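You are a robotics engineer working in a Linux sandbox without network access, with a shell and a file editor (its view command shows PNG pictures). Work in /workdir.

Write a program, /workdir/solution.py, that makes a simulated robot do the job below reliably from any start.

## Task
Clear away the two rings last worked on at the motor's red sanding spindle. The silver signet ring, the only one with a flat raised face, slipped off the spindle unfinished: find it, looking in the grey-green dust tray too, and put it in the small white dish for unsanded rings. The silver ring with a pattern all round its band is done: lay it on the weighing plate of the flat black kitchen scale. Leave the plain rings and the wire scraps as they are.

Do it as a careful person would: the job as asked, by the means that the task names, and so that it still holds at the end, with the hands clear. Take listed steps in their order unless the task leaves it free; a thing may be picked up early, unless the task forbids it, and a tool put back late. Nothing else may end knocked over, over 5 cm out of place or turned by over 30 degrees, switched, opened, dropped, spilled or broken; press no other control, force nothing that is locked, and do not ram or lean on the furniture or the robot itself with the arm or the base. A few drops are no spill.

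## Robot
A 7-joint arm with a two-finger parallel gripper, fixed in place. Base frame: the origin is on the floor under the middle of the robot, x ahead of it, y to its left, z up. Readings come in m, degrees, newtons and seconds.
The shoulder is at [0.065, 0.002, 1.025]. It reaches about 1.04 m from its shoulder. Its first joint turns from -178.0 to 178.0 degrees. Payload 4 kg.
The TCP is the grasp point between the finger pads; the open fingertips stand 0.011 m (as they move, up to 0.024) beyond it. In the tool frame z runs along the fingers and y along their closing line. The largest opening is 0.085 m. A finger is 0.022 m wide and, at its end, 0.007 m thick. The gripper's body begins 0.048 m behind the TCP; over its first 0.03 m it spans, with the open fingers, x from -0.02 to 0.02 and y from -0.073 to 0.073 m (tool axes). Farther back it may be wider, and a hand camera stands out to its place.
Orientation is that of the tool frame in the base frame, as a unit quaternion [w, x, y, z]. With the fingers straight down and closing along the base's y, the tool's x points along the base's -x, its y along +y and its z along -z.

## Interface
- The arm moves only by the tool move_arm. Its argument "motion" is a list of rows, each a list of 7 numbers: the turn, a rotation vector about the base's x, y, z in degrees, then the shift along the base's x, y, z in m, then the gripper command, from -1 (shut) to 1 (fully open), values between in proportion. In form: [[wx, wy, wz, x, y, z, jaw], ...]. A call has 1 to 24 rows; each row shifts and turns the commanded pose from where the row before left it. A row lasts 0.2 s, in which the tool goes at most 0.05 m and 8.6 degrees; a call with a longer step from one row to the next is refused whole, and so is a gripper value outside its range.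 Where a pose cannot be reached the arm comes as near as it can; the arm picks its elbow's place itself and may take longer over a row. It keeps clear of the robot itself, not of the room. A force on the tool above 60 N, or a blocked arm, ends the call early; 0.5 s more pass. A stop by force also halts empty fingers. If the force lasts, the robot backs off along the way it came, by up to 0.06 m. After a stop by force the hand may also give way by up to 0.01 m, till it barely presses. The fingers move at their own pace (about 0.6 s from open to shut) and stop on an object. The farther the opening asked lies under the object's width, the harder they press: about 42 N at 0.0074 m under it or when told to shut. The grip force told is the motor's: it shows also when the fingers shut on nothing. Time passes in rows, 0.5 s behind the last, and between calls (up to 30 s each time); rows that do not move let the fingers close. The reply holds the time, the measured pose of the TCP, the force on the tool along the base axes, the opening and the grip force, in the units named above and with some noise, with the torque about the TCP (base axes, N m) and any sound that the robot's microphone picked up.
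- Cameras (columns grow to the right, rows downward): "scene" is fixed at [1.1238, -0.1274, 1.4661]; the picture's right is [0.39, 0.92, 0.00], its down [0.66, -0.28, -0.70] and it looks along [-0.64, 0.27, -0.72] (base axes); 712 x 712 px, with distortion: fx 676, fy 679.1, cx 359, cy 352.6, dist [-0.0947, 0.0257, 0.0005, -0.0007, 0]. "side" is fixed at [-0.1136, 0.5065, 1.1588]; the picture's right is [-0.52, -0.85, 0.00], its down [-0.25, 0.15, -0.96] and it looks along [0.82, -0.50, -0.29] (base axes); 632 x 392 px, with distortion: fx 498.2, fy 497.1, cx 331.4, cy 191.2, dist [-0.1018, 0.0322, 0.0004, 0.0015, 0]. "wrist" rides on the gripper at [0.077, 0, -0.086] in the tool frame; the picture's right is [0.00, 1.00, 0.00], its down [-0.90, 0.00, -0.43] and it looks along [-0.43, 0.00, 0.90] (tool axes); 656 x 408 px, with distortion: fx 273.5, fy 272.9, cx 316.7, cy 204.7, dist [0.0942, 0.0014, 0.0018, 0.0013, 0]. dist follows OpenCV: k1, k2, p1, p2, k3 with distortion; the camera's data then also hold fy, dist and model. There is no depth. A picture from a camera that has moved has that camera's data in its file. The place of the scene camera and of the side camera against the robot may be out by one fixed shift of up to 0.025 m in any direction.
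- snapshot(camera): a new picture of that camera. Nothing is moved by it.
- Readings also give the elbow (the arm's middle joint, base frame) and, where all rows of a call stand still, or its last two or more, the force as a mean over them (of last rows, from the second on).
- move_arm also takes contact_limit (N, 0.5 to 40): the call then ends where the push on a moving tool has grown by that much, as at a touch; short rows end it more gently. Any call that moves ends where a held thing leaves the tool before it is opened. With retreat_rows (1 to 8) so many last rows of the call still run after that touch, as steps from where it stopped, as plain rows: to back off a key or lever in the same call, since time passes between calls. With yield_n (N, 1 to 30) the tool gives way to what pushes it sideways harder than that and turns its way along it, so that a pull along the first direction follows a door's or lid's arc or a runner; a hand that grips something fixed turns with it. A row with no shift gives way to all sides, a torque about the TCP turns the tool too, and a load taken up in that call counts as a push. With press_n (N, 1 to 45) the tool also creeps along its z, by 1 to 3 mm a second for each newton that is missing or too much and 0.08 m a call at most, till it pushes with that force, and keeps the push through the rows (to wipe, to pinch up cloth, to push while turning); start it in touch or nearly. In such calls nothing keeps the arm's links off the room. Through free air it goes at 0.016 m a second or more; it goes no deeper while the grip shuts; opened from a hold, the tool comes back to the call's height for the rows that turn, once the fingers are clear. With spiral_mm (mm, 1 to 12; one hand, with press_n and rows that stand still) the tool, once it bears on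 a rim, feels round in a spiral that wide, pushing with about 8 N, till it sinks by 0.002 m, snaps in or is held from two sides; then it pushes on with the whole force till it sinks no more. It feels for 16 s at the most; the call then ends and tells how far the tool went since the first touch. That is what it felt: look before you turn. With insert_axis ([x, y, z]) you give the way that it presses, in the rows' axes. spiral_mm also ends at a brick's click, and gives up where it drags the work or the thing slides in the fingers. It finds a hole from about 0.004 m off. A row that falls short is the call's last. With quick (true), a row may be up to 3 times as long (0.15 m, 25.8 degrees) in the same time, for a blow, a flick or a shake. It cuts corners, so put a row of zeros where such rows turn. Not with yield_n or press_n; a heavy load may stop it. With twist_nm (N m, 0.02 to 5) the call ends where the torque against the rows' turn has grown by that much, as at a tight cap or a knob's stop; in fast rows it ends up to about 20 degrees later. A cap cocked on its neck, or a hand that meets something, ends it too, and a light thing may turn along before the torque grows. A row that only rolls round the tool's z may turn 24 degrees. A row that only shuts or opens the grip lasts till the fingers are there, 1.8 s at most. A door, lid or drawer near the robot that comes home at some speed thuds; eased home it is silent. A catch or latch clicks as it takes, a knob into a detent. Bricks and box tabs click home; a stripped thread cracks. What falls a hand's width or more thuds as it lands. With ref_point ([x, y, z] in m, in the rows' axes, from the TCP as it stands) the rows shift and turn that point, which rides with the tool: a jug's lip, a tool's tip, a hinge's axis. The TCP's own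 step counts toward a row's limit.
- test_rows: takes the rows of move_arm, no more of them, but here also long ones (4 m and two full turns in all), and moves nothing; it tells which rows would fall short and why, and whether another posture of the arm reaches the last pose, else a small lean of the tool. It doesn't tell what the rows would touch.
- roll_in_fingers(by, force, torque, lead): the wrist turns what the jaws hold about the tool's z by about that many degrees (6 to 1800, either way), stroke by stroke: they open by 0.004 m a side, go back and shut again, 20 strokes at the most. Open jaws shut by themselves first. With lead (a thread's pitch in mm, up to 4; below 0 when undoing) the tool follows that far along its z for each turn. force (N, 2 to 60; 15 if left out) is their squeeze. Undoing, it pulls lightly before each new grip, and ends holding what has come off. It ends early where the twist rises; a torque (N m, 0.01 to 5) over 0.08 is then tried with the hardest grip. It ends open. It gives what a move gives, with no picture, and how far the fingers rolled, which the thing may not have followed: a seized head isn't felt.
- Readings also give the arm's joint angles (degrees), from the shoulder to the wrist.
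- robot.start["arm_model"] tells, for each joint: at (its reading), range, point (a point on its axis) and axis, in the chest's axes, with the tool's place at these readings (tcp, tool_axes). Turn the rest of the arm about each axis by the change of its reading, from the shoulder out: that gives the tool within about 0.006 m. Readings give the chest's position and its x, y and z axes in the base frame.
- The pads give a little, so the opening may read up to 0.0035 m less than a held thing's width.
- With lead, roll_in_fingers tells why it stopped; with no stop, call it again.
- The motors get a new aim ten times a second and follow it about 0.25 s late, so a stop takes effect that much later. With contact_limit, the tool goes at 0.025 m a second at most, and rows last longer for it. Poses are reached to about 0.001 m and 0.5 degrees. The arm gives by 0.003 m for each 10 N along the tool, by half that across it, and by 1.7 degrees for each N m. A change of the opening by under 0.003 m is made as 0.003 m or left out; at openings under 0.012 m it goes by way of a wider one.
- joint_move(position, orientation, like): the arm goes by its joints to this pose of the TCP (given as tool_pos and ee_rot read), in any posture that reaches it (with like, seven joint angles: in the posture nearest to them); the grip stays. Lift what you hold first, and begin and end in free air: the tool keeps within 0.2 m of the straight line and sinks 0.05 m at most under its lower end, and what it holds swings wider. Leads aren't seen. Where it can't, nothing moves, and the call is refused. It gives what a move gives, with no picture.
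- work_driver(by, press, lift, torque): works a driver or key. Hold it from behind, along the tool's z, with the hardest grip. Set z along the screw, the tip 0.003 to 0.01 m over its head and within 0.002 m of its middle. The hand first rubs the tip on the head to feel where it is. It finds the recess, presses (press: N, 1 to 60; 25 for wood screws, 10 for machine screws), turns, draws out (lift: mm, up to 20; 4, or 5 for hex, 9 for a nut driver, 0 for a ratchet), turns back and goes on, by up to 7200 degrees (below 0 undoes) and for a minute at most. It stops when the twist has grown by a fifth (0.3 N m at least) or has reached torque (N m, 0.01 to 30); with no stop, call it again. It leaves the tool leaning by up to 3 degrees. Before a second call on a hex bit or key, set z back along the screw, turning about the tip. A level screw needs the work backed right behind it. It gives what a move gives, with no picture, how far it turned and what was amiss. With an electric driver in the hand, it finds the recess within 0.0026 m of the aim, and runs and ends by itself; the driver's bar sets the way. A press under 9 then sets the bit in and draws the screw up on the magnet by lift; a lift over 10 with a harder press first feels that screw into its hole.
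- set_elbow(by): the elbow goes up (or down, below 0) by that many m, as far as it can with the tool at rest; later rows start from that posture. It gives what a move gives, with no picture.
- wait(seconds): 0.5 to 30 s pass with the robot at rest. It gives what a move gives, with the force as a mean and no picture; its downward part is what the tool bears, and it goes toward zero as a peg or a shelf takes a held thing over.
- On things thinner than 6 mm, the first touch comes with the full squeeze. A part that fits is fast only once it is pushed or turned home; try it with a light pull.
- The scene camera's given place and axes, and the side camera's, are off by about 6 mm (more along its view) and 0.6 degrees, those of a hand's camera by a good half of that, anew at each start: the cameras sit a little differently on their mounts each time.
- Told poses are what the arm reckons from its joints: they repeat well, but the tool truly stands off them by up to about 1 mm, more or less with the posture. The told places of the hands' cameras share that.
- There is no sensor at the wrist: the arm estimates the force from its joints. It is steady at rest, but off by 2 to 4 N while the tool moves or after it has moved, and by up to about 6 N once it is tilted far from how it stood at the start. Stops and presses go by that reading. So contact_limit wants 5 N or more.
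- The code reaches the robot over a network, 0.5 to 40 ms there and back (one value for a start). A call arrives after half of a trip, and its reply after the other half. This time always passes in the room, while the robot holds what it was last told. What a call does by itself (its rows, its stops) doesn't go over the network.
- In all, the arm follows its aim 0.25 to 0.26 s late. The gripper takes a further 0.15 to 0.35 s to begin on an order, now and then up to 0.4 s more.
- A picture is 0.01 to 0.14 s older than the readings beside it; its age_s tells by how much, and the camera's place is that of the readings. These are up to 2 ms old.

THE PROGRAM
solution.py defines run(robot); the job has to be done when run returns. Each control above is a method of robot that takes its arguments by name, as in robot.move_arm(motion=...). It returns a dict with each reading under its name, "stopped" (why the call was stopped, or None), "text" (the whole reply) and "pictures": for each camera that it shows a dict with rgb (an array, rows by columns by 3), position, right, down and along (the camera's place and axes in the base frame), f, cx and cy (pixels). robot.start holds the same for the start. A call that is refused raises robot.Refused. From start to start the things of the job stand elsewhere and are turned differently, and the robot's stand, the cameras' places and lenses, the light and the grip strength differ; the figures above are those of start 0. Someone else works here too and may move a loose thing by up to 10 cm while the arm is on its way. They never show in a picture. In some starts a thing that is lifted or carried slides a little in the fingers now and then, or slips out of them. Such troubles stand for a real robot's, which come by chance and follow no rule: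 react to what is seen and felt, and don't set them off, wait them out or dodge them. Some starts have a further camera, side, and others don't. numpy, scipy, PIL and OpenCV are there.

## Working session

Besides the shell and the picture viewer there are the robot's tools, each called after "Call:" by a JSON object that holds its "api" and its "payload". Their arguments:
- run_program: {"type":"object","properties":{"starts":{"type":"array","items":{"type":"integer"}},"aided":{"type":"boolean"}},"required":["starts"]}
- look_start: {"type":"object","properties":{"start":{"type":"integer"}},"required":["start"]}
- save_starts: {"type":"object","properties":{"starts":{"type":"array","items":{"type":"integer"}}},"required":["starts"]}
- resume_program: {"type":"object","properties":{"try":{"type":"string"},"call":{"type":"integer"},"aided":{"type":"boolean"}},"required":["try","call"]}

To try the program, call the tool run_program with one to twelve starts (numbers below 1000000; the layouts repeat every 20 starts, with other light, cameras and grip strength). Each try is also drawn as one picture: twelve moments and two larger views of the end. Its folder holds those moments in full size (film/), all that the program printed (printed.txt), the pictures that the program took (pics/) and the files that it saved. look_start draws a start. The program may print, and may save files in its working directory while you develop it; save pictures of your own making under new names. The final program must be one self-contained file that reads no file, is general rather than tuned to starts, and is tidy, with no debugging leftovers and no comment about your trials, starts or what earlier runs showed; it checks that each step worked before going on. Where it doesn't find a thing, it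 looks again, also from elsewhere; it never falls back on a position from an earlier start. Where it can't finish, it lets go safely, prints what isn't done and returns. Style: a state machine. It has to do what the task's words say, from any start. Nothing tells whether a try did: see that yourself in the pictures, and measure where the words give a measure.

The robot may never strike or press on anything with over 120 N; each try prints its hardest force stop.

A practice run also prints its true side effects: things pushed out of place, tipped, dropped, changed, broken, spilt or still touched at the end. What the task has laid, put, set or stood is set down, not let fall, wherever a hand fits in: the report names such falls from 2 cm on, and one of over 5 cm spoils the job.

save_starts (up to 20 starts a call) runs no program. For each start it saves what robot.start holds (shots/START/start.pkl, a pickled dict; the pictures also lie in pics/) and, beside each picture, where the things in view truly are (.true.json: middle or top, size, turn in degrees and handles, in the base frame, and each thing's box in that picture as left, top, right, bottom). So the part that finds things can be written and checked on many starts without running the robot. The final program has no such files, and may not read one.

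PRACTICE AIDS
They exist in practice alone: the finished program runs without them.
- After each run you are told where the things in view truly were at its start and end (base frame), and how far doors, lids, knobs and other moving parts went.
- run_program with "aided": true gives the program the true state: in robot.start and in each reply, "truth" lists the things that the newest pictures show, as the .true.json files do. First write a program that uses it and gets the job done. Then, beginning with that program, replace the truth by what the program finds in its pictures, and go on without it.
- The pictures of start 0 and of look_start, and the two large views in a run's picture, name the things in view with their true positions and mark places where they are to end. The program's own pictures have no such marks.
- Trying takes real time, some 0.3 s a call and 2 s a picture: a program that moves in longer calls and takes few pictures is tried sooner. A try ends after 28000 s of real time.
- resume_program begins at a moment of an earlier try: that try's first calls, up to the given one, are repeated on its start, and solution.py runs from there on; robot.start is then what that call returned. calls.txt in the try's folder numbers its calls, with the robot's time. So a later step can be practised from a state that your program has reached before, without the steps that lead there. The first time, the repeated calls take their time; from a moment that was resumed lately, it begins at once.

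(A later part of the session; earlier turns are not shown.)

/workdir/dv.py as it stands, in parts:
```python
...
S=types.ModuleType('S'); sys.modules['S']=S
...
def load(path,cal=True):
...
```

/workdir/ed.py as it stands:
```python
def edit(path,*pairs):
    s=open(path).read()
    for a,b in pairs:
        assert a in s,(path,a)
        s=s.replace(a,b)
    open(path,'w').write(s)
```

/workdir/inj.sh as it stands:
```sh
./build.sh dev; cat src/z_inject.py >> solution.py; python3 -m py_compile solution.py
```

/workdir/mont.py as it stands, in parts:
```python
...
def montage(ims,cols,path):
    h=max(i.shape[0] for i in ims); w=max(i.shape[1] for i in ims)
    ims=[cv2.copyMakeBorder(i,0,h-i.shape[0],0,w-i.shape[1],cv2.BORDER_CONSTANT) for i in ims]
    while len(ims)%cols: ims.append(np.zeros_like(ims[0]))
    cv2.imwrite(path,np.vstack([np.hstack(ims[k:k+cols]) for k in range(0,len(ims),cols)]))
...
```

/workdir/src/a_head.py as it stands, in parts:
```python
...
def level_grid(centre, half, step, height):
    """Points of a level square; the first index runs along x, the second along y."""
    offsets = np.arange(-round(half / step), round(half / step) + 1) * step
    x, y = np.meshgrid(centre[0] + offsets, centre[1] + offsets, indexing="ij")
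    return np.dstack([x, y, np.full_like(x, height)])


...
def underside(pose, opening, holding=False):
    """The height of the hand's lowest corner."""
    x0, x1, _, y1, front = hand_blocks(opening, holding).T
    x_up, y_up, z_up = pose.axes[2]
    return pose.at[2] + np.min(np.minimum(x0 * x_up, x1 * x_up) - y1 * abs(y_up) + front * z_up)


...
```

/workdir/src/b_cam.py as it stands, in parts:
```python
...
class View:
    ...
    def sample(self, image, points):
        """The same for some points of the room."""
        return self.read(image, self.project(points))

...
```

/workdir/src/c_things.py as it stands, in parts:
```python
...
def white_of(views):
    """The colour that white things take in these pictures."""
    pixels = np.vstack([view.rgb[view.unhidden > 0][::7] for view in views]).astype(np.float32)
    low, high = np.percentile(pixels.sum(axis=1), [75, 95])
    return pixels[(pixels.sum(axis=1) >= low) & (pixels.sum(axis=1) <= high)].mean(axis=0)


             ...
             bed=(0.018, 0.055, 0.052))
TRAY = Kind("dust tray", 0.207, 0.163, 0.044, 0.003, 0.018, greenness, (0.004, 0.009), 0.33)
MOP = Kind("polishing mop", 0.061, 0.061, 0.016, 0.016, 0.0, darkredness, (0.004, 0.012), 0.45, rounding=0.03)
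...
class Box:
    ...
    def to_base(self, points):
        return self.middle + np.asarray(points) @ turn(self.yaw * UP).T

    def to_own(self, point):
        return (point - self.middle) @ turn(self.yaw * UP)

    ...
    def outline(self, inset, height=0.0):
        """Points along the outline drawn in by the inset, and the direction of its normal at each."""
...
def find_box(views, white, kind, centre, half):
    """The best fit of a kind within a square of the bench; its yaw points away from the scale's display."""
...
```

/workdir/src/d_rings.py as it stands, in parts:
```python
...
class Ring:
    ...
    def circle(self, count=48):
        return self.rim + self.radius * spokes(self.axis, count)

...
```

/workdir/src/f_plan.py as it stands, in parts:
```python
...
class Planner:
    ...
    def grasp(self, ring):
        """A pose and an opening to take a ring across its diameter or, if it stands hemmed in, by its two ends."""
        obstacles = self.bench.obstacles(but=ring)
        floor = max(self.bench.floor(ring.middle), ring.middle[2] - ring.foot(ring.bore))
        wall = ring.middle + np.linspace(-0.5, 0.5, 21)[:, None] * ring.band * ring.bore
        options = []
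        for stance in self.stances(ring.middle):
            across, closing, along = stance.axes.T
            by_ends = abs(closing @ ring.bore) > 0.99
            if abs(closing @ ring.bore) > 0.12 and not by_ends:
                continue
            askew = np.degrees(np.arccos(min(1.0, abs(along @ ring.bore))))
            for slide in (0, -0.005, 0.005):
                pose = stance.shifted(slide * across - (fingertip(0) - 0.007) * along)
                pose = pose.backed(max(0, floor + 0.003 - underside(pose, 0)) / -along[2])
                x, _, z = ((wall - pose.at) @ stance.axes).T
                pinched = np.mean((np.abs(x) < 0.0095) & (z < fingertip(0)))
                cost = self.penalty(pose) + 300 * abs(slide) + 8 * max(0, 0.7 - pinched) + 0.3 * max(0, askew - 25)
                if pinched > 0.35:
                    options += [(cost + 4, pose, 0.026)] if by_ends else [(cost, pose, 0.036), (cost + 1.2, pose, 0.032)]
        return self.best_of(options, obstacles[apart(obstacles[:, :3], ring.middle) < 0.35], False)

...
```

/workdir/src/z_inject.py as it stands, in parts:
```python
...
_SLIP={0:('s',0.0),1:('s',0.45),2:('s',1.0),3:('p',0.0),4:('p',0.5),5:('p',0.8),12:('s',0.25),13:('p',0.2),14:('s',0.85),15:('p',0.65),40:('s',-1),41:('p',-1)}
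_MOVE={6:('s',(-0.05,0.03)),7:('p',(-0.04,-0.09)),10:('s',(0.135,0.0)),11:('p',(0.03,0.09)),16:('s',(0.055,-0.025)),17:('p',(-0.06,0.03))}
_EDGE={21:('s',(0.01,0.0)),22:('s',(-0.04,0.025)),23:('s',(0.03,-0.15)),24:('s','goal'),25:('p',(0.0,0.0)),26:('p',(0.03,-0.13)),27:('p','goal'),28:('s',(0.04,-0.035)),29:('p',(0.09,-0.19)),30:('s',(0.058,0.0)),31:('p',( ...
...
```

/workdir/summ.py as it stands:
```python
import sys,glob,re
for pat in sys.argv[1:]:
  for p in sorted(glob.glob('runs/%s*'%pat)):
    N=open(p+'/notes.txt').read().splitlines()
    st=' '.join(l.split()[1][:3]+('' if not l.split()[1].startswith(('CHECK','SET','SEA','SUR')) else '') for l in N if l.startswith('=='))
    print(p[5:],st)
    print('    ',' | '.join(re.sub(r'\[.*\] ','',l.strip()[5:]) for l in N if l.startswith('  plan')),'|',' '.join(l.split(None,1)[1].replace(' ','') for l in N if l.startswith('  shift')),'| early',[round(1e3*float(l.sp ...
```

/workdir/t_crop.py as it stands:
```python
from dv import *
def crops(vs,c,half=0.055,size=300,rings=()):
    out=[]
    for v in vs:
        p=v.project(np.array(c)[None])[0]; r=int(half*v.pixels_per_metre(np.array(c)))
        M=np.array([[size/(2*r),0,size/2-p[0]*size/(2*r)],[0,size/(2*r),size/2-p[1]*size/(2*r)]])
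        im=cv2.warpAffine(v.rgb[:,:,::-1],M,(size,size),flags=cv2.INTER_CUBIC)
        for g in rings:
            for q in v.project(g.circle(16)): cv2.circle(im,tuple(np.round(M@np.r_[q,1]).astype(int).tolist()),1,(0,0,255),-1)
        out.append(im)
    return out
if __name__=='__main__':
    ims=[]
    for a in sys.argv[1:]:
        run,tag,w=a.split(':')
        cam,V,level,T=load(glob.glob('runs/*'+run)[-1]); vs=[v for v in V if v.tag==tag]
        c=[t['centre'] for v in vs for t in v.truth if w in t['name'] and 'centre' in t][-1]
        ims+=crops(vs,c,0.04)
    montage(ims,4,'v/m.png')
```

View /workdir/v/m.png

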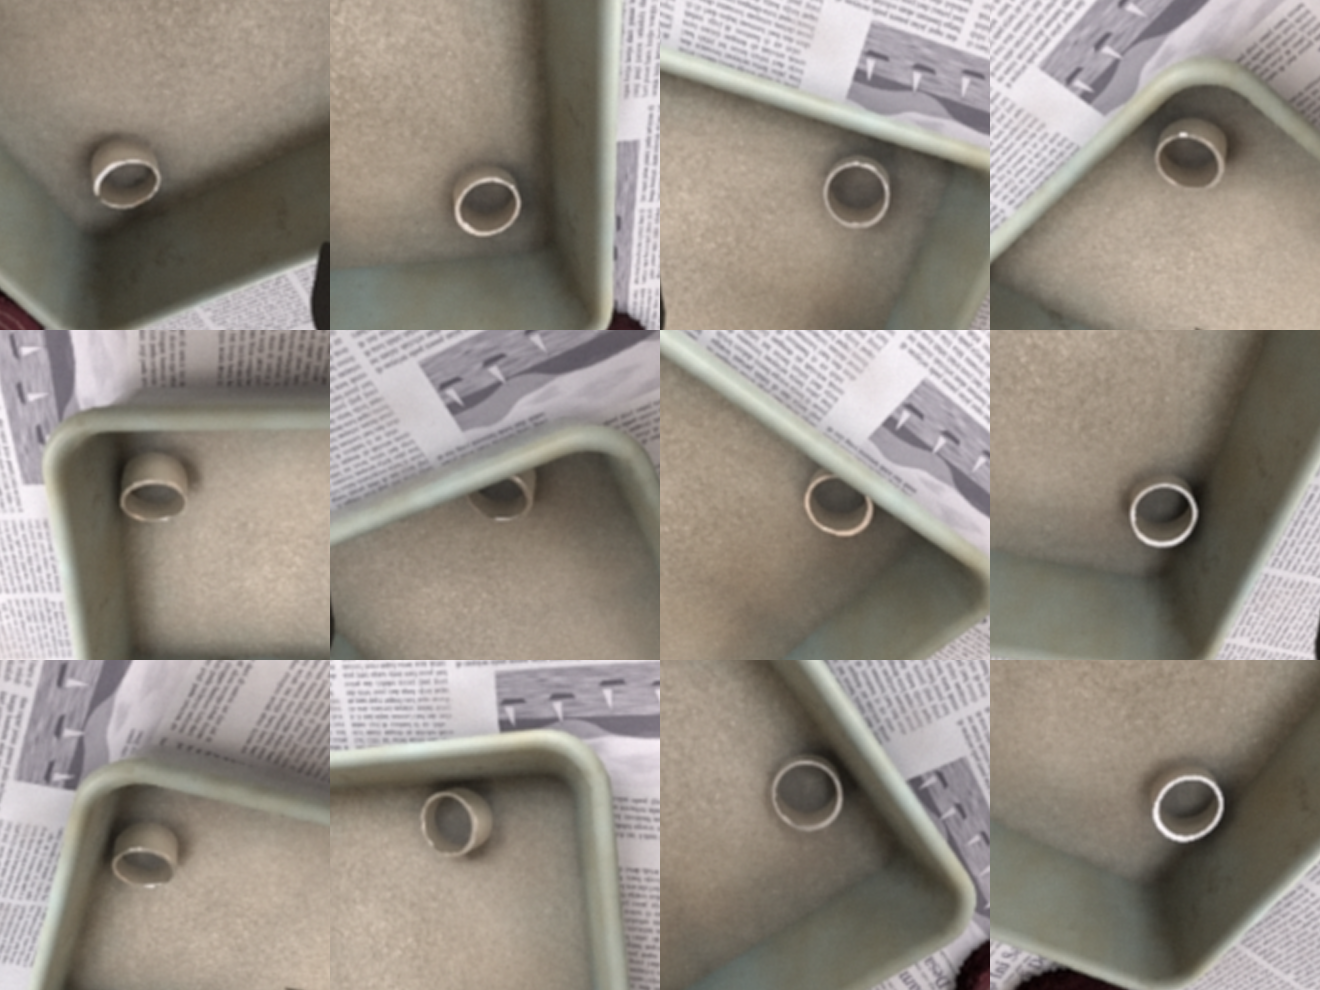

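```bash
cd /workdir && python3 - <<'E'
from t_crop import *
cam,V,level,T=load('runs/021_start116012')
white=S.white_of(V[:7])
vs=[v for v in V if v.tag in('TAKE_STOCK7','EXAMINE19')]
box=S.find_box(vs[:4]+vs[8:],white,S.TRAY,np.array([0.477,0.38,level]),0.1); print(box.middle,box.yaw,box.score)
ims=[]
for v in vs[8:]+vs[:4]:
    for rise in (0.003,):
        g=S.level_grid((0,0),0.12,0.0005,rise); im,seen=v.sample(v.rgb,box.to_base(g)); im=im[:,:,::-1].copy()
        for ins,col in((0.008,(255,0,0)),(0.013,(0,0,255)),(0.018,(0,255,0))):
            for q in box.to_own(box.outline(ins)[0])[::2]:
                cv2.circle(im,(int(round((q[1]+0.12)/0.0005)),int(round((q[0]+0.12)/0.0005))),1,col,-1)
        ims.append(im[:,50:-50])
montage(ims,4,'v/m.png')
E
```

```text
[0.4776992  0.38008496 0.76246129] 2.2921855060937064 0.6000378128828573
```

View /workdir/v/m.png

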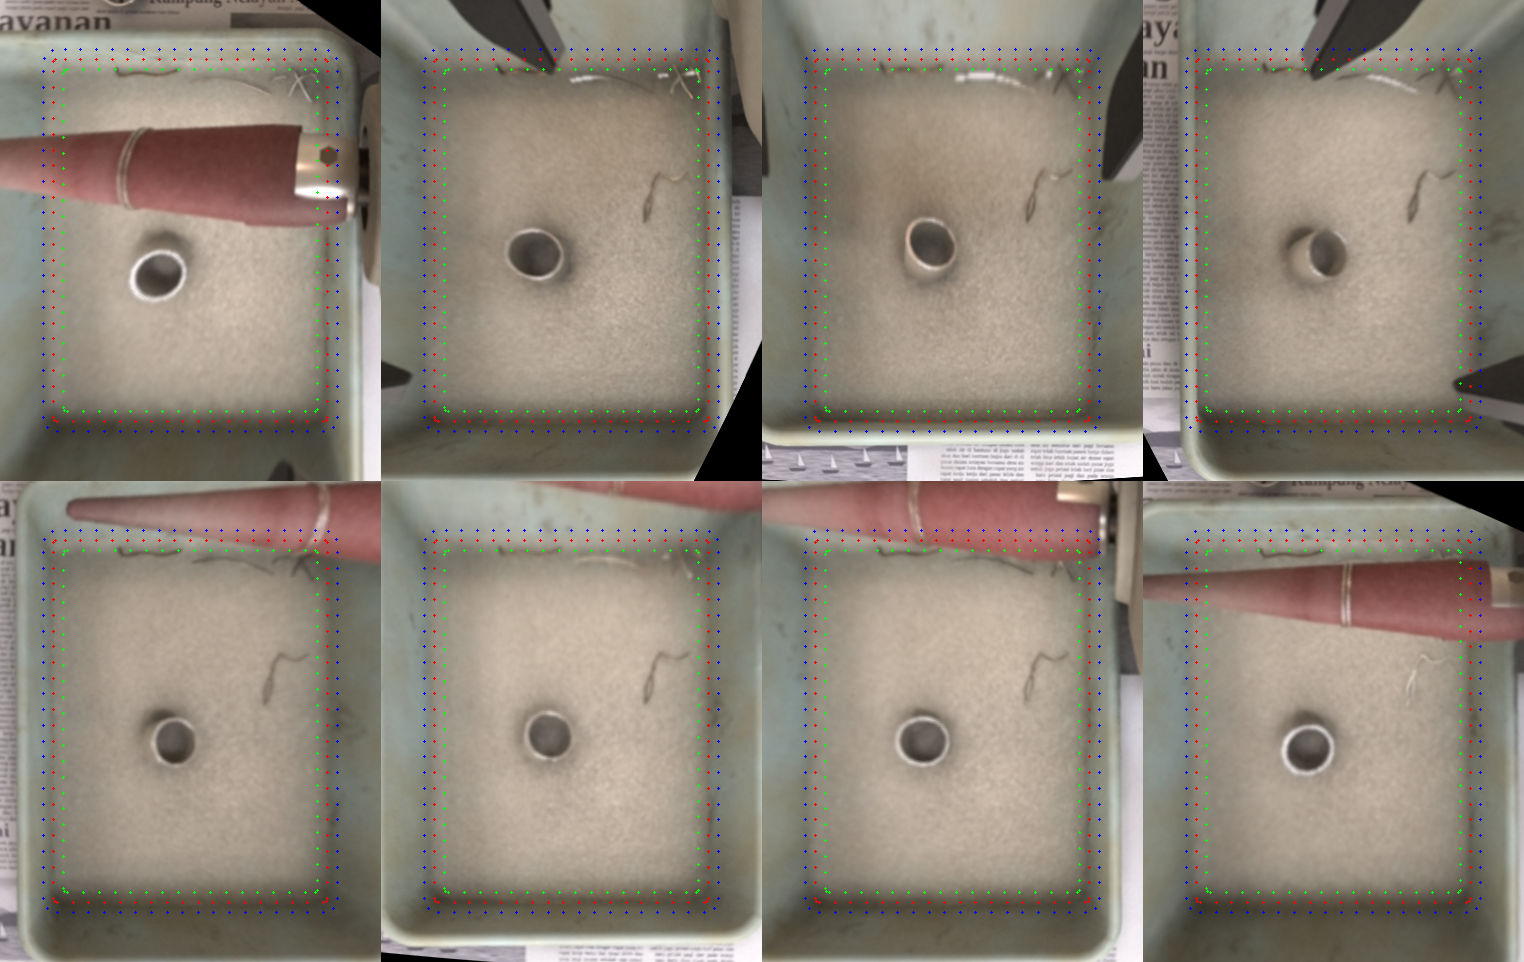

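```bash
cd /workdir && cp -r src src_bak2 && python3 - <<'E'
from ed import edit
edit('src/c_things.py',('0.044, 0.003, 0.018, greenness','0.044, 0.003, 0.010, greenness'))
edit('src/f_plan.py',('''            for slide in (0, -0.005, 0.005):
''','''            for slide, over_floor in ((0, 0.003), (-0.005, 0.0015), (0.005, 0.0015)):
'''),('floor + 0.003 - underside(pose, 0))','floor + over_floor - underside(pose, 0))'))
edit('src/z_inject.py',("17:('p',(-0.06,0.03))}","17:('p',(-0.06,0.03)),19:('s',(0.063,-0.045)),33:('s',(0.064,0.0)),34:('s',(0.0,0.045))}"))
E
bash inj.sh
```

```text
1484 solution.py
```

Call:
{"api": "run_program", "payload": {"starts": [116012,116005,119009,133016,134003,117013], "aided": true}}

```text
start 116012: the program ran to its end; ended at 320 s after 162 calls; force stops 0; side effects: none; picture: runs/022_start116012/film.png
truly, at the start (base frame, m): large polished silver signet ring middle [0.489, 0.37, 0.77], turned -90.0 degrees; casting dish middle [0.701, 0.029, 0.769], turned -14.0 degrees; large patterned polished silver ring middle [0.42, 0.25, 0.767], turned -90.0 degrees; kitchen scale pan top [0.458, -0.111, 0.778], turned -94.0 degrees; sanding spindle middle [0.411, 0.418, 0.845], turned to 0.0 degrees (shut 0.0, open 360.0); small narrow plain cast silver ring middle [0.352, 0.342, 0.764], turned -90.0 degrees; brown wire scrap middle [0.395, 0.357, 0.765], turned -90.0 degrees; wire scrap middle [0.4, 0.398, 0.765], turned -90.0 degrees; wire scrap middle [0.398, 0.435, 0.765], turned -90.0 degrees; wire scrap middle [0.455, 0.428, 0.765], turned -90.0 degrees; dust tray middle [0.479, 0.379, 0.783], turned -87.0 degrees; mid-size wide plain polished silver ring middle [0.405, 0.209, 0.772], turned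 -167.0 degrees; mid-size wide plain polished silver ring middle [0.406, 0.197, 0.766], turned 147.0 degrees; small narrow plain cast silver ring middle [0.453, 0.246, 0.765], turned -90.0 degrees; motor switch middle [0.299, 0.599, 0.768], turned to 0.0 degrees (shut 0.0, open 50.0); lower newspaper sheet middle [0.492, 0.34, 0.76], its own corners [[0.295, 0.491, 0.76], [0.32, 0.162, 0.76], [0.688, 0.189, 0.761], [0.664, 0.518, 0.761]], 100% lying open
truly, at the end (base frame, m): large polished silver signet ring middle [0.702, 0.035, 0.77], turned -135.0 degrees; casting dish middle [0.701, 0.029, 0.769], turned -14.0 degrees; large patterned polished silver ring middle [0.456, -0.112, 0.785], turned -51.0 degrees; kitchen scale pan top [0.458, -0.111, 0.778], turned -94.0 degrees; sanding spindle middle [0.411, 0.418, 0.845], turned to 0.0 degrees (shut 0.0, open 360.0); mid-size wide plain polished silver ring middle [0.405, 0.209, 0.772], turned -167.0 degrees; small narrow plain cast silver ring middle [0.453, 0.246, 0.765], turned -90.0 degrees; mid-size wide plain cast silver ring middle [0.432, 0.187, 0.765], turned -90.0 degrees; brown wire scrap middle [0.493, 0.259, 0.762], turned -90.0 degrees; mid-size wide plain polished silver ring middle [0.406, 0.197, 0.766], turned 147.0 degrees; red polishing mop middle [0.585, 0.244, 0.769], turned -90.0 degrees; upper newspaper sheet middle [0.49, 0.318, 0.761], its own corners [[0.294, 0.485, 0.761], [0.302, 0.141, 0.765], [0.687, 0.15, 0.764], [0.678, 0.495, 0.766]], 100% lying open; lower newspaper sheet middle [0.492, 0.34, 0.76], its own corners [[0.295, 0.491, 0.76], [0.32, 0.162, 0.76], [0.688, 0.189, 0.761], [0.664, 0.518, 0.761]], 100% lying open; dust tray middle [0.478, 0.38, 0.783], turned -87.0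 degrees; brown wire scrap middle [0.394, 0.357, 0.765], turned -90.0 degrees; paint brush middle [0.415, 0.055, 0.768], turned 6.0 degrees
truly, parts that move: sanding spindle turns from 0 (shut) to 360 (open) degrees: 0 at the start, 0 to 0 on the way, 0 at the end; motor switch turns from 0 (shut) to 50 (open) degrees: 0 at the start, 0 to 0 on the way, 0 at the end; kitchen scale tare button slides from 0 (shut) to 2 (open) mm: -0 at the start, -0 to -0 on the way, -0 at the end; table drawer slides from 0 (shut) to 330 (open) mm: 92 at the start, 92 to 92 on the way, 92 at the end
grasp: the signet ring does not show where it was
done: the signet ring to the white dish
done: the patterned ring to the kitchen scale

start 116005: the program ran to its end; ended at 329 s after 163 calls; force stops 0; side effects: none; picture: runs/022_start116005/film.png
truly, at the start (base frame, m): large polished silver signet ring middle [0.539, 0.32, 0.77], turned -90.0 degrees; casting dish middle [0.761, -0.002, 0.769], turned 33.0 degrees; large patterned polished silver ring middle [0.457, 0.206, 0.767], turned -130.0 degrees; kitchen scale pan top [0.508, -0.161, 0.778], turned -94.0 degrees; sanding spindle middle [0.461, 0.368, 0.845], turned to 0.0 degrees (shut 0.0, open 360.0); small narrow plain cast silver ring middle [0.402, 0.292, 0.764], turned -90.0 degrees; mid-size wide plain polished silver ring middle [0.455, 0.159, 0.772], turned -167.0 degrees; wire scrap middle [0.505, 0.378, 0.765], turned -90.0 degrees; dust tray middle [0.529, 0.33, 0.783], turned -87.0 degrees; mid-size wide plain polished silver ring middle [0.456, 0.147, 0.766], turned 147.0 degrees; small narrow plain cast silver ring middle [0.503, 0.196, 0.765], turned -90.0 degrees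; lower newspaper sheet middle [0.542, 0.29, 0.76], its own corners [[0.345, 0.441, 0.76], [0.369, 0.112, 0.76], [0.738, 0.139, 0.761], [0.714, 0.469, 0.761]], 100% lying open; upper newspaper sheet middle [0.54, 0.268, 0.761], its own corners [[0.343, 0.435, 0.761], [0.352, 0.091, 0.765], [0.737, 0.1, 0.764], [0.728, 0.445, 0.766]], 100% lying open; mid-size wide plain cast silver ring middle [0.482, 0.137, 0.765], turned -90.0 degrees; motor switch middle [0.349, 0.549, 0.768], turned to 0.0 degrees (shut 0.0, open 50.0); lock bolt middle [0.277, 0.496, 0.721], slid to -0.0 (shut 0.0, open 0.014)
truly, at the end (base frame, m): large polished silver signet ring middle [0.757, 0.004, 0.77], turned 20.0 degrees; casting dish middle [0.762, -0.002, 0.769], turned 33.0 degrees; large patterned polished silver ring middle [0.509, -0.163, 0.785], turned -87.0 degrees; kitchen scale pan top [0.508, -0.161, 0.778], turned -94.0 degrees; sanding spindle middle [0.461, 0.368, 0.845], turned to 0.0 degrees (shut 0.0, open 360.0); mid-size wide plain polished silver ring middle [0.455, 0.159, 0.772], turned -167.0 degrees; small narrow plain cast silver ring middle [0.503, 0.196, 0.765], turned -90.0 degrees; mid-size wide plain polished silver ring middle [0.456, 0.146, 0.766], turned 147.0 degrees; brown wire scrap middle [0.543, 0.209, 0.762], turned -90.0 degrees; mid-size wide plain cast silver ring middle [0.482, 0.137, 0.765], turned -90.0 degrees; upper newspaper sheet middle [0.54, 0.268, 0.761], its own corners [[0.343, 0.436, 0.761], [0.352, 0.091, 0.765], [0.737, 0.1, 0.764], [0.728, 0.445, 0.766]], 100% lying open; dust tray middle [0.527, 0.331, 0.783], turned -88.0 degrees; small narrow plain cast silver ring middle [0.402, 0.292, 0.764], turned -90.0 degrees; lower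 newspaper sheet middle [0.542, 0.29, 0.76], its own corners [[0.345, 0.441, 0.76], [0.369, 0.112, 0.76], [0.738, 0.139, 0.761], [0.714, 0.468, 0.761]], 100% lying open; red polishing mop middle [0.635, 0.194, 0.769], turned -90.0 degrees; wire scrap middle [0.505, 0.38, 0.765], turned -91.0 degrees
truly, parts that move: sanding spindle turns from 0 (shut) to 360 (open) degrees: 0 at the start, 0 to 0 on the way, 0 at the end; motor switch turns from 0 (shut) to 50 (open) degrees: 0 at the start, 0 to 0 on the way, 0 at the end; lock bolt slides from 0 (shut) to 14 (open) mm: -0 at the start, -0 to -0 on the way, -0 at the end; kitchen scale tare button slides from 0 (shut) to 2 (open) mm: -0 at the start, -0 to -0 on the way, -0 at the end; table drawer slides from 0 (shut) to 330 (open) mm: 92 at the start, 92 to 92 on the way, 92 at the end; drawer key turns from 0 (shut) to 90 (open) degrees: -0 at the start, -0 to -0 on the way, -0 at the end
grasp: the signet ring does not show where it was
done: the signet ring to the white dish
done: the patterned ring to the kitchen scale

start 119009: the program ran to its end; ended at 270 s after 130 calls; force stops 0; side effects: none; picture: runs/022_start119009/film.png
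truly, at the start (base frame, m): large polished silver signet ring middle [0.489, 0.42, 0.77], turned -90.0 degrees; casting dish middle [0.713, 0.096, 0.769], turned -105.0 degrees; large patterned polished silver ring middle [0.393, 0.303, 0.767], turned -44.0 degrees; kitchen scale pan top [0.458, -0.061, 0.778], turned -94.0 degrees; sanding spindle middle [0.411, 0.468, 0.845], turned to 0.0 degrees (shut 0.0, open 360.0); small narrow plain cast silver ring middle [0.352, 0.392, 0.764], turned -90.0 degrees; brown wire scrap middle [0.395, 0.407, 0.765], turned -90.0 degrees; mid-size wide plain polished silver ring middle [0.405, 0.259, 0.772], turned -167.0 degrees; wire scrap middle [0.4, 0.448, 0.765], turned -90.0 degrees; mid-size wide plain polished silver ring middle [0.406, 0.247, 0.766], turned 147.0 degrees; small narrow plain cast silver ring middle [0.453, 0.296, 0.765], turned -90.0 degrees; mid-size wide plain cast silver ring middle [0.432, 0.237, 0.765], turned -90.0 degrees; wire scrap middle [0.398, 0.485, 0.765], turned -90.0 degrees; dust tray middle [0.479, 0.429, 0.783], turned -87.0 degrees; upper newspaper sheet middle [0.49, 0.368, 0.761], its own corners [[0.294, 0.535, 0.761], [0.302, 0.191, 0.765], [0.687, 0.2, 0.764], [0.678, 0.545, 0.766]], 100% lying open; brown wire scrap middle [0.493, 0.309, 0.762], turned -90.0 degrees
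truly, at the end (base frame, m): large polished silver signet ring middle [0.721, 0.097, 0.77], turned -142.0 degrees; casting dish middle [0.713, 0.096, 0.769], turned -105.0 degrees; large patterned polished silver ring middle [0.457, -0.062, 0.785], turned -105.0 degrees; kitchen scale pan top [0.458, -0.061, 0.778], turned -94.0 degrees; mid-size wide plain cast silver ring middle [0.432, 0.237, 0.765], turned -90.0 degrees; mid-size wide plain polished silver ring middle [0.405, 0.259, 0.772], turned -167.0 degrees; mid-size wide plain polished silver ring middle [0.406, 0.247, 0.766], turned 147.0 degrees; small narrow plain cast silver ring middle [0.453, 0.296, 0.765], turned -90.0 degrees; brown wire scrap middle [0.493, 0.309, 0.762], turned -90.0 degrees; red polishing mop middle [0.585, 0.294, 0.769], turned -90.0 degrees; paint brush middle [0.415, 0.105, 0.768], turned 6.0 degrees; sanding spindle middle [0.411, 0.468, 0.845], turned to 0.0 degrees (shut 0.0, open 360.0); upper newspaper sheet middle [0.49, 0.368, 0.761], its own corners [[0.294, 0.535, 0.761], [0.302, 0.191, 0.765], [0.687, 0.2, 0.764], [0.678, 0.545, 0.766]], 100% lying open; lower newspaper sheet middle [0.492, 0.39, 0.76], its own corners [[0.295, 0.541, 0.76], [0.32, 0.212, 0.76], [0.688, 0.239, 0.761], [0.664, 0.568, 0.761]], 100% lying open; dust tray middle [0.478, 0.429, 0.783], turned -87.0 degrees; brown wire scrap middle [0.395, 0.407, 0.765], turned -90.0 degrees
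truly, parts that move: sanding spindle turns from 0 (shut) to 360 (open) degrees: 0 at the start, 0 to 0 on the way, 0 at the end; kitchen scale tare button slides from 0 (shut) to 2 (open) mm: -0 at the start, -0 to -0 on the way, -0 at the end
grasp: there is no room for the hand
done: the signet ring to the white dish
done: the patterned ring to the kitchen scale

start 133016: the program ran to its end; ended at 314 s after 161 calls; force stops 0; side effects: none; picture: runs/022_start133016/film.png
truly, at the start (base frame, m): large polished silver signet ring middle [0.539, 0.42, 0.77], turned -90.0 degrees; casting dish middle [0.757, 0.084, 0.769], turned 14.0 degrees; large patterned polished silver ring middle [0.47, 0.3, 0.767], turned -90.0 degrees; kitchen scale pan top [0.508, -0.061, 0.778], turned -94.0 degrees; sanding spindle middle [0.461, 0.468, 0.845], turned to 0.0 degrees (shut 0.0, open 360.0); small narrow plain cast silver ring middle [0.402, 0.392, 0.764], turned -90.0 degrees; mid-size wide plain polished silver ring middle [0.455, 0.259, 0.772], turned -167.0 degrees; mid-size wide plain polished silver ring middle [0.456, 0.247, 0.766], turned 147.0 degrees; small narrow plain cast silver ring middle [0.503, 0.296, 0.765], turned -90.0 degrees; dust tray middle [0.529, 0.429, 0.783], turned -87.0 degrees; mid-size wide plain cast silver ring middle [0.482, 0.237, 0.765], turned -90.0 degrees; lock bolt middle [0.277, 0.596, 0.721], slid to -0.0 (shut 0.0, open 0.014); drawer key middle [0.246, 0.596, 0.708], turned to -0.0 degrees (shut 0.0, open 90.0); upper newspaper sheet middle [0.54, 0.368, 0.761], its own corners [[0.344, 0.535, 0.761], [0.352, 0.191, 0.765], [0.737, 0.2, 0.764], [0.728, 0.545, 0.766]], 100% lying open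; lower newspaper sheet middle [0.542, 0.39, 0.76], its own corners [[0.345, 0.541, 0.76], [0.37, 0.212, 0.76], [0.739, 0.239, 0.761], [0.714, 0.568, 0.761]], 100% lying open
truly, at the end (base frame, m): large polished silver signet ring middle [0.752, 0.091, 0.77], turned 160.0 degrees; casting dish middle [0.757, 0.084, 0.769], turned 14.0 degrees; large patterned polished silver ring middle [0.507, -0.062, 0.785], turned -125.0 degrees; kitchen scale pan top [0.508, -0.061, 0.778], turned -94.0 degrees; mid-size wide plain polished silver ring middle [0.455, 0.259, 0.772], turned -167.0 degrees; mid-size wide plain cast silver ring middle [0.482, 0.237, 0.765], turned -90.0 degrees; mid-size wide plain polished silver ring middle [0.456, 0.247, 0.766], turned 147.0 degrees; small narrow plain cast silver ring middle [0.503, 0.296, 0.765], turned -90.0 degrees; paint brush middle [0.465, 0.105, 0.768], turned 6.0 degrees; brown wire scrap middle [0.543, 0.309, 0.762], turned -90.0 degrees; sanding spindle middle [0.461, 0.468, 0.845], turned to 0.0 degrees (shut 0.0, open 360.0); red polishing mop middle [0.635, 0.294, 0.769], turned -90.0 degrees; upper newspaper sheet middle [0.54, 0.368, 0.761], its own corners [[0.344, 0.535, 0.761], [0.352, 0.191, 0.765], [0.737, 0.2, 0.765], [0.727, 0.545, 0.769]], 100% lying open; lower newspaper sheet middle [0.542, 0.39, 0.76], its own corners [[0.345, 0.541, 0.76], [0.37, 0.212, 0.76], [0.738, 0.239, 0.761], [0.714, 0.568, 0.761]], 100% lying open; small narrow plain cast silver ring middle [0.402, 0.392, 0.764], turned -90.0 degrees; dust tray middle [0.526, 0.431, 0.783], turned -87.0 degrees
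truly, parts that move: sanding spindle turns from 0 (shut) to 360 (open) degrees: 0 at the start, 0 to 0 on the way, 0 at the end; lock bolt slides from 0 (shut) to 14 (open) mm: -0 at the start, -0 to -0 on the way, -0 at the end; drawer key turns from 0 (shut) to 90 (open) degrees: -0 at the start, -0 to -0 on the way, -0 at the end; kitchen scale tare button slides from 0 (shut) to 2 (open) mm: -0 at the start, -0 to -0 on the way, -0 at the end; table drawer slides from 0 (shut) to 330 (open) mm: 92 at the start, 92 to 92 on the way, 92 at the end
grasp: the signet ring does not show where it was
done: the signet ring to the white dish
done: the patterned ring to the kitchen scale

start 134003: the program ran to its end; ended at 319 s after 162 calls; force stops 0; side effects: none; picture: runs/022_start134003/film.png
truly, at the start (base frame, m): large polished silver signet ring middle [0.539, 0.37, 0.77], turned -90.0 degrees; casting dish middle [0.754, 0.053, 0.769], turned -154.0 degrees; large patterned polished silver ring middle [0.439, 0.252, 0.767], turned 54.0 degrees; kitchen scale pan top [0.508, -0.111, 0.778], turned -94.0 degrees; kitchen scale middle [0.49, -0.11, 0.769], turned -94.0 degrees; paint brush middle [0.465, 0.055, 0.768], turned 6.0 degrees; kitchen scale tare button middle [0.4, -0.159, 0.779], slid to -0.0 (shut 0.0, open 0.002); mid-size wide plain cast silver ring middle [0.482, 0.187, 0.765], turned -90.0 degrees; mid-size wide plain polished silver ring middle [0.456, 0.196, 0.766], turned 147.0 degrees; mid-size wide plain polished silver ring middle [0.455, 0.209, 0.772], turned -167.0 degrees; dish for sanded rings middle [0.715, -0.115, 0.769], turned -95.0 degrees; large wide plain cast silver ring middle [0.719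, 0.052, 0.769], turned -141.0 degrees; small narrow plain cast silver ring middle [0.503, 0.246, 0.765], turned -90.0 degrees; red polishing mop middle [0.635, 0.244, 0.769], turned -90.0 degrees; small narrow plain cast silver ring middle [0.776, 0.083, 0.768], turned 85.0 degrees
truly, at the end (base frame, m): large polished silver signet ring middle [0.761, 0.042, 0.77], turned 1.0 degrees; casting dish middle [0.754, 0.053, 0.769], turned -154.0 degrees; large patterned polished silver ring middle [0.507, -0.112, 0.785], turned 1.0 degrees; kitchen scale pan top [0.508, -0.111, 0.778], turned -94.0 degrees; mid-size wide plain polished silver ring middle [0.455, 0.21, 0.772], turned -166.0 degrees; sanding spindle middle [0.461, 0.418, 0.845], turned to 0.0 degrees (shut 0.0, open 360.0); mid-size wide plain polished silver ring middle [0.456, 0.197, 0.766], turned 145.0 degrees; mid-size wide plain cast silver ring middle [0.482, 0.187, 0.765], turned -90.0 degrees; small narrow plain cast silver ring middle [0.504, 0.246, 0.765], turned -90.0 degrees; brown wire scrap middle [0.542, 0.26, 0.762], turned -90.0 degrees; upper newspaper sheet middle [0.54, 0.318, 0.764], its own corners [[0.344, 0.486, 0.761], [0.352, 0.141, 0.765], [0.737, 0.15, 0.763], [0.724, 0.492, 0.799]], 100% lying open; brown wire scrap middle [0.448, 0.35, 0.765], turned -87.0 degrees; lower newspaper sheet middle [0.542, 0.34, 0.76], its own corners [[0.345, 0.491, 0.76], [0.37, 0.162, 0.76], [0.739, 0.189, 0.761], [0.714, 0.518, 0.761]], 100% lying open; small narrow plain cast silver ring middle [0.402, 0.343, 0.764], turned -90.0 degrees; red polishing mop middle [0.635, 0.244, 0.769], turned -90.0 degrees; dust tray middle [0.529, 0.378, 0.783], turned -86.0 degrees
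truly, parts that move: kitchen scale tare button slides from 0 (shut) to 2 (open) mm: -0 at the start, -0 to -0 on the way, -0 at the end; sanding spindle turns from 0 (shut) to 360 (open) degrees: 0 at the start, 0 to 0 on the way, 0 at the end; lock bolt slides from 0 (shut) to 14 (open) mm: -0 at the start, -0 to -0 on the way, -0 at the end; table drawer slides from 0 (shut) to 330 (open) mm: 92 at the start, 92 to 92 on the way, 92 at the end
grasp: the signet ring does not show where it was
done: the signet ring to the white dish
done: the patterned ring to the kitchen scale

start 117013: the program ran to its end; ended at 306 s after 161 calls; force stops 0; side effects: none; picture: runs/022_start117013/film.png
truly, at the start (base frame, m): large polished silver signet ring middle [0.489, 0.37, 0.77], turned -90.0 degrees; casting dish middle [0.628, 0.08, 0.769], turned -6.0 degrees; large patterned polished silver ring middle [0.42, 0.25, 0.767], turned -90.0 degrees; kitchen scale pan top [0.458, -0.111, 0.778], turned -94.0 degrees; paint brush middle [0.415, 0.055, 0.768], turned 6.0 degrees; kitchen scale middle [0.44, -0.11, 0.769], turned -94.0 degrees; kitchen scale tare button middle [0.35, -0.159, 0.779], slid to -0.0 (shut 0.0, open 0.002); small narrow plain cast silver ring middle [0.593, 0.066, 0.768], turned -127.0 degrees; mid-size wide plain cast silver ring middle [0.432, 0.187, 0.765], turned -90.0 degrees; mid-size wide plain polished silver ring middle [0.406, 0.197, 0.766], turned 147.0 degrees; mid-size wide plain polished silver ring middle [0.405, 0.209, 0.772], turned -167.0 degrees; large wide plain cast silver ring middle [0.658, 0.062, 0.769], turned 7.0 degrees; dish for sanded rings middle [0.665, -0.115, 0.769], turned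 -95.0 degrees; small narrow plain cast silver ring middle [0.453, 0.246, 0.765], turned -90.0 degrees; brown wire scrap middle [0.493, 0.259, 0.762], turned -90.0 degrees; red polishing mop middle [0.585, 0.244, 0.769], turned -90.0 degrees
truly, at the end (base frame, m): large polished silver signet ring middle [0.63, 0.091, 0.77], turned -29.0 degrees; casting dish middle [0.628, 0.08, 0.769], turned -6.0 degrees; large patterned polished silver ring middle [0.457, -0.113, 0.785], turned -70.0 degrees; kitchen scale pan top [0.458, -0.111, 0.778], turned -94.0 degrees; sanding spindle middle [0.411, 0.418, 0.845], turned to 0.0 degrees (shut 0.0, open 360.0); mid-size wide plain polished silver ring middle [0.405, 0.209, 0.772], turned -167.0 degrees; small narrow plain cast silver ring middle [0.453, 0.246, 0.765], turned -90.0 degrees; mid-size wide plain cast silver ring middle [0.432, 0.187, 0.765], turned -90.0 degrees; brown wire scrap middle [0.493, 0.259, 0.762], turned -90.0 degrees; mid-size wide plain polished silver ring middle [0.406, 0.197, 0.766], turned 147.0 degrees; red polishing mop middle [0.585, 0.244, 0.769], turned -90.0 degrees; upper newspaper sheet middle [0.49, 0.318, 0.761], its own corners [[0.294, 0.486, 0.761], [0.302, 0.141, 0.765], [0.687, 0.15, 0.764], [0.678, 0.495, 0.766]], 100% lying open; lower newspaper sheet middle [0.492, 0.34, 0.76], its own corners [[0.295, 0.491, 0.76], [0.319, 0.162, 0.76], [0.688, 0.189, 0.761], [0.664, 0.518, 0.761]], 100% lying open; dust tray middle [0.479, 0.379, 0.783], turned -87.0 degrees; brown wire scrap middle [0.395, 0.357, 0.765], turned -90.0 degrees; paint brush middle [0.415, 0.055, 0.768], turned 6.0 degrees
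truly, parts that move: kitchen scale tare button slides from 0 (shut) to 2 (open) mm: -0 at the start, -0 to -0 on the way, -0 at the end; sanding spindle turns from 0 (shut) to 360 (open) degrees: 0 at the start, 0 to 0 on the way, 0 at the end; table drawer slides from 0 (shut) to 330 (open) mm: 92 at the start, 92 to 92 on the way, 92 at the end
grasp: the patterned ring does not show where it was
done: the signet ring to the white dish
done: the patterned ring to the kitchen scale
```

```bash
cd /workdir && python3 summ.py 022 | cut -c1-420; grep -n "move\|plan\|INJ\|==" runs/022_start134003/notes.txt | cut -c1-200 | sed -n 8,50p
```

```text
022_start116005 REA SUR TAK NEX CHE SEA EXA GRA GRA REC SEA EXA EXA GRA CAR SET CHE NEX CHE SEA EXA GRA CAR SET CHE NEX CHE NEX LEA
     yaw 26 pitch 0 0.036 gap 11.2 | yaw 151 pitch 0 0.034 gap 2.1 | yaw 26 pitch 0 0.036 gap 11.2 | yaw -39 pitch 10 0.032 gap 5.8 | yaw -55 pitch 10 0.034 gap 7.6 | yaw -61 pitch 0 0.036 gap 9.1 | yaw -18 pitch 0 0.034 gap 49.0 | [-0.1-0.20.] None [-0.1-0.20.] [-0.4-0.20.] | early [-1.9, -0.4, 0.0] hb ['0.84', '0.69']
022_start116012 REA SUR TAK NEX CHE SEA EXA GRA GRA REC SEA EXA EXA GRA CAR SET CHE NEX CHE SEA EXA GRA CAR SET CHE NEX CHE NEX LEA
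     yaw 27 pitch 0 0.036 gap 10.3 | yaw 42 pitch 0 0.034 gap 2.3 | yaw 27 pitch 0 0.036 gap 10.3 | yaw -37 pitch 10 0.036 gap 6.3 | yaw -102 pitch 10 0.034 gap 5.9 | yaw -49 pitch -10 0.036 gap 7.5 | yaw -14 pitch -10 0.034 gap 48.8 | [-0.50.0.] None [-0.3-0.0.] [0.80.60.] | early [-0.6, 0.3, 0.4] hb ['0.91', '0.80']
022_start117013 REA SUR TAK NEX CHE SEA EXA GRA CAR SET CHE NEX CHE SEA EXA GRA GRA REC SEA EXA EXA GRA CAR SET CHE NEX CHE NEX LEA
     yaw 27 pitch 0 0.036 gap 10.4 | yaw 88 pitch 0 0.034 gap 5.6 | yaw -49 pitch -10 0.036 gap 7.4 | yaw 23 pitch -10 0.034 gap 7.7 | yaw -49 pitch -10 0.036 gap 7.4 | yaw 38 pitch 0 0.036 gap 16.3 | yaw -14 pitch 0 0.034 gap 49.0 | [0.30.20.] [-0.20.20.] None [-0.3-0.20.] | early [-0.6, -0.2, -2.8] hb ['0.94', '0.74']
022_start119009 REA SUR TAK NEX CHE SEA EXA GRA REC FIN CAR SET CHE NEX CHE SEA EXA GRA CAR SET CHE NEX CHE NEX LEA
     yaw 26 pitch 0 0.036 gap 11.2 | yaw -17 pitch 0 0.034 gap 6.2 | yaw 53 pitch 0 0.036 gap 8.4 | yaw -8 pitch 0 0.034 gap 49.4 | [-0.0.30.] [0.20.20.] | early [-0.6, 0.4] hb ['0.94', '0.74']
022_start133016 REA SUR TAK NEX CHE SEA EXA GRA GRA REC SEA EXA EXA GRA CAR SET CHE NEX CHE SEA EXA GRA CAR SET CHE NEX CHE NEX LEA
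     yaw 28 pitch 0 0.036 gap 9.4 | yaw -0 pitch 20 0.034 gap 0.2 | yaw 28 pitch 0 0.036 gap 9.4 | yaw 5 pitch 0 0.036 gap 5.3 | yaw -78 pitch 0 0.034 gap 6.6 | yaw 28 pitch 10 0.036 gap 6.0 | yaw -7 pitch 10 0.034 gap 49.5 | [-0.20.10.] None [0.1-0.10.] [0.4-0.30.] | early [-2.5, -0.4, 0.2] hb ['0.84', '0.62']
022_start134003 REA SUR TAK NEX CHE SEA EXA GRA GRA REC SEA EXA EXA GRA CAR SET CHE NEX CHE SEA EXA GRA CAR SET CHE NEX CHE NEX LEA
     yaw 30 pitch 0 0.036 gap 8.1 | yaw -47 pitch -10 0.034 gap 6.0 | yaw 30 pitch 0 0.036 gap 8.1 | yaw -47 pitch -10 0.036 gap 9.0 | yaw 123 pitch -10 0.034 gap 6.3 | yaw 40 pitch 0 0.036 gap 8.9 | yaw -12 pitch 0 0.034 gap 48.9 | [0.20.30.] None [0.5-0.30.] [0.20.20.] | early [-2.2, -0.7, 0.3] hb ['0.83', '0.74']
36:== GRASP signet ring t 105.2 cpu 42 pic 23
37:  plan [0.5392 0.3707 0.7909] yaw 30 pitch 0 0.036 gap 8.1
38:  move True {'contact_limit': 8} [0.5383, 0.3706, 0.8304] None w 0.0364 [-0.9, -0.5, 1.0] 
40:  move True {'pace': 0.004, 'contact_limit': 8} [0.5393, 0.3706, 0.7911] None w 0.0364 [-1.5, -0.3, 1.0] 
41:  move True {} [0.5393, 0.3706, 0.7913] None w 0.0245 [-1.4, -0.3, 1.4] 
42:  move True {'pace': 0.015} [0.5393, 0.3708, 0.8266] None w 0.0245 [-0.3, 0.4, 0.3] 
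43:  plan [0.5417 0.413  0.7929] yaw -47 pitch -10 0.034 gap 6.0
44:  move True {'pace': 0.03} [0.5457, 0.4092, 0.8276] None w 0.0245 [-0.2, 0.3, 0.5] 
45:  move True {'contact_limit': 6} [0.5414, 0.4118, 0.8003] None w 0.0245 [0.2, -0.2, 2.2] 
46:  move False {'pace': 0.002, 'contact_limit': 6} [0.5413, 0.4136, 0.7907] stopped in row 9: the force on the tool changed by as much as was asked; the commanded pose now lies on the row's line, as 
48:  INJECT moved to [0.539 0.416 0.769]
49:== GRASP signet ring t 140.5 cpu 42 pic 24
50:  plan [0.5392 0.3707 0.7909] yaw 30 pitch 0 0.036 gap 8.1
51:  move True {'contact_limit': 8} [0.5393, 0.3711, 0.8304] None w 0.0364 [0.4, 0.0, 0.7] 
53:== RECOVER signet ring t 147.7 cpu 43 pic 25
54:== SEARCH signet ring t 148.6 cpu 43 pic 25
55:== EXAMINE signet ring t 148.6 cpu 43 pic 25
60:== EXAMINE signet ring t 162.7 cpu 48 pic 29
65:== GRASP signet ring t 179.4 cpu 53 pic 33
66:  plan [0.5419 0.4138 0.7924] yaw -47 pitch -10 0.036 gap 9.0
67:  move True {'contact_limit': 8} [0.5467, 0.4096, 0.8319] None w 0.0364 [-1.2, -1.4, 0.6] 
69:  move True {'pace': 0.004, 'contact_limit': 8} [0.5423, 0.4135, 0.7923] None w 0.0364 [-0.9, 0.3, -0.1] 
70:  move True {} [0.5423, 0.4134, 0.792] None w 0.0239 [-0.9, 1.1, 0.2] 
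71:  move True {'pace': 0.015} [0.5467, 0.4088, 0.8263] None w 0.0239 [0.6, -1.3, 0.8] 
72:== CARRY signet ring t 195.5 cpu 54 pic 34
73:  plan [0.759  0.0451 0.792 ] yaw 123 pitch -10 0.034 gap 6.3
74:  move True {'pace': 0.03} [0.756, 0.0494, 0.8271] None w 0.0239 [0.4, -0.1, 0.5] 
76:== SET_DOWN signet ring t 201.9 cpu 54 pic 35
77:  move True {'contact_limit': 6} [0.7596, 0.0454, 0.7993] None w 0.0239 [-0.1, -0.4, 0.8] 
78:  move False {'pace': 0.002, 'contact_limit': 6} [0.759, 0.0453, 0.7913] stopped in row 9: the force on the tool changed by as much as was asked; the commanded pose now lies on the row's line, as f
80:== CHECK_GOAL signet ring t 208.8 cpu 54 pic 35
87:== NEXT_RING signet ring t 221.2 cpu 59 pic 39
88:== CHECK_GOAL patterned ring t 221.2 cpu 59 pic 39
91:== SEARCH patterned ring t 236.9 cpu 63 pic 43
92:== EXAMINE patterned ring t 236.9 cpu 63 pic 43
100:== GRASP patterned ring t 251.6 cpu 68 pic 47
101:  plan [0.4392 0.2524 0.7879] yaw 40 pitch 0 0.036 gap 8.9
102:  move True {'contact_limit': 8} [0.4393, 0.2525, 0.8283] None w 0.0367 [-1.5, -0.5, 2.9] 
104:  move True {'pace': 0.004, 'contact_limit': 8} [0.4391, 0.2516, 0.7871] None w 0.0364 [-1.3, -1.1, 1.7] 
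105:  move True {} [0.4391, 0.2516, 0.7872] None w 0.0236 [-1.3, -1.1, 1.8] 
106:  move True {'pace': 0.015} [0.4392, 0.2521, 0.8273] None w 0.0236 [-0.6, -1.6, 0.4] 
107:== CARRY patterned ring t 270.0 cpu 69 pic 48
108:  plan [ 0.5061 -0.1122  0.8044] yaw -12 pitch 0 0.034 gap 48.9
```

View /workdir/runs/022_start134003/film.png

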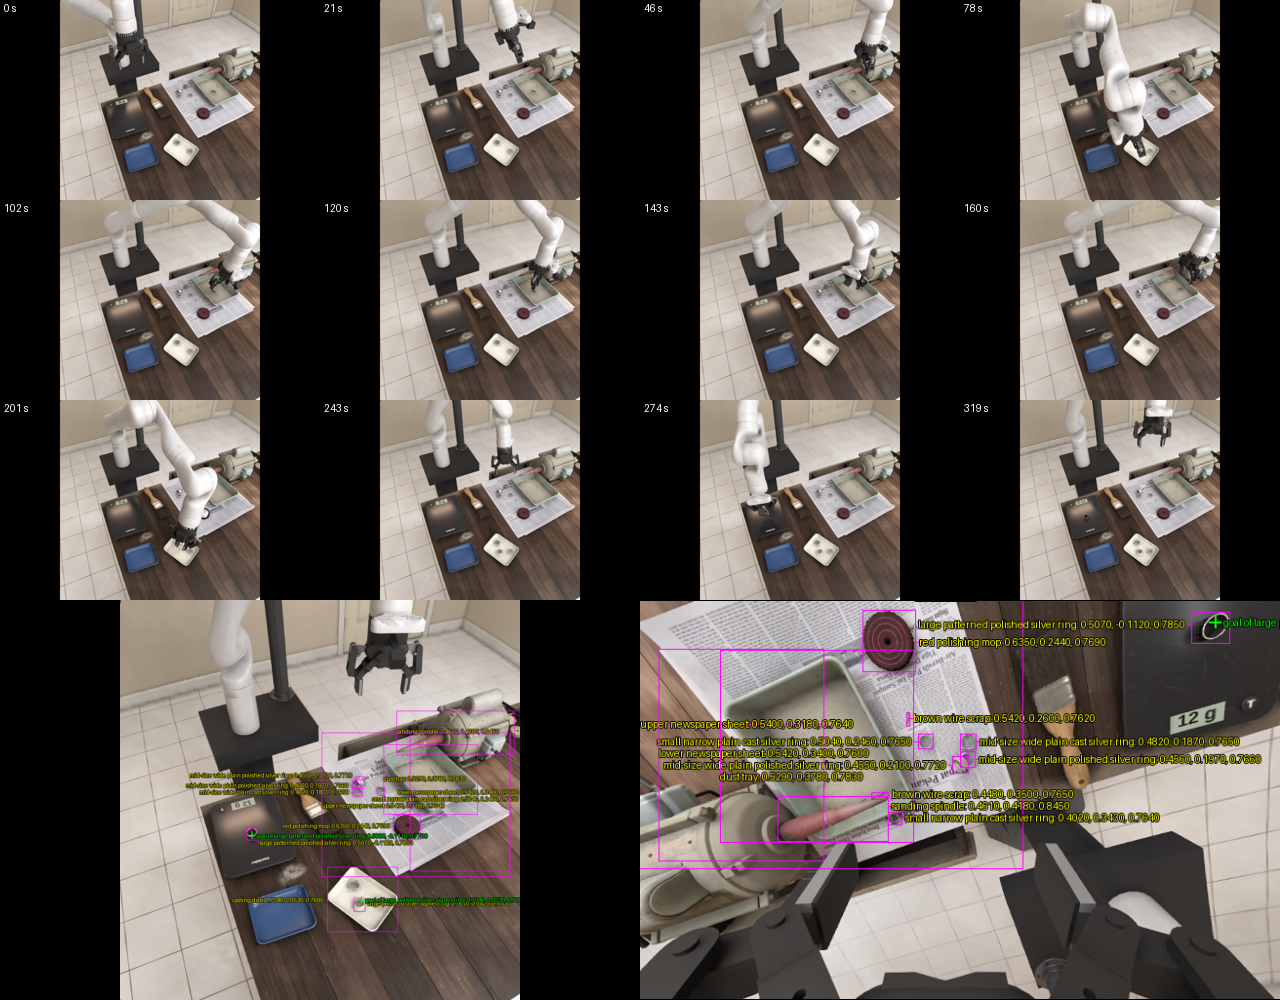

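```bash
cd /workdir && python3 - <<'E'
import pickle,glob
for p in ['runs/022_start134003','runs/022_start133016']:
    L=pickle.load(open(p+'/log.pkl','rb')); last=None
    for i,l in enumerate(L):
        for t in l['truth'] or []:
            if 'upper news' in t['name']:
                c=[v for k,v in t.items() if 'corner' in k][0]
                if c!=last: print(p[-6:],i,l['tag'],l['state']['time_s'],c[3]); last=c
E
grep -n "move" runs/022_start134003/notes.txt | sed -n 7,8p | cut -c1-600
```

```text
134003 1 SURVEY0 12.5 [0.352, 0.141, 0.765]
134003 24 GRASP24 147.7 [0.352, 0.141, 0.765]
134003 34 CARRY34 201.9 [0.352, 0.141, 0.765]
133016 1 SURVEY0 11.0 [0.352, 0.191, 0.765]
133016 24 GRASP24 146.0 [0.352, 0.191, 0.765]
46:  move False {'pace': 0.002, 'contact_limit': 6} [0.5413, 0.4136, 0.7907] stopped in row 9: the force on the tool changed by as much as was asked; the commanded pose now lies on the row's line, as far along as the tool got w 0.0239 [-0.1, 0.3, 2.0] [44.2, 59.6, 20.2, 59.5, -29.7, 67.3, -67.9]
48:  INJECT moved to [0.539 0.416 0.769]
```

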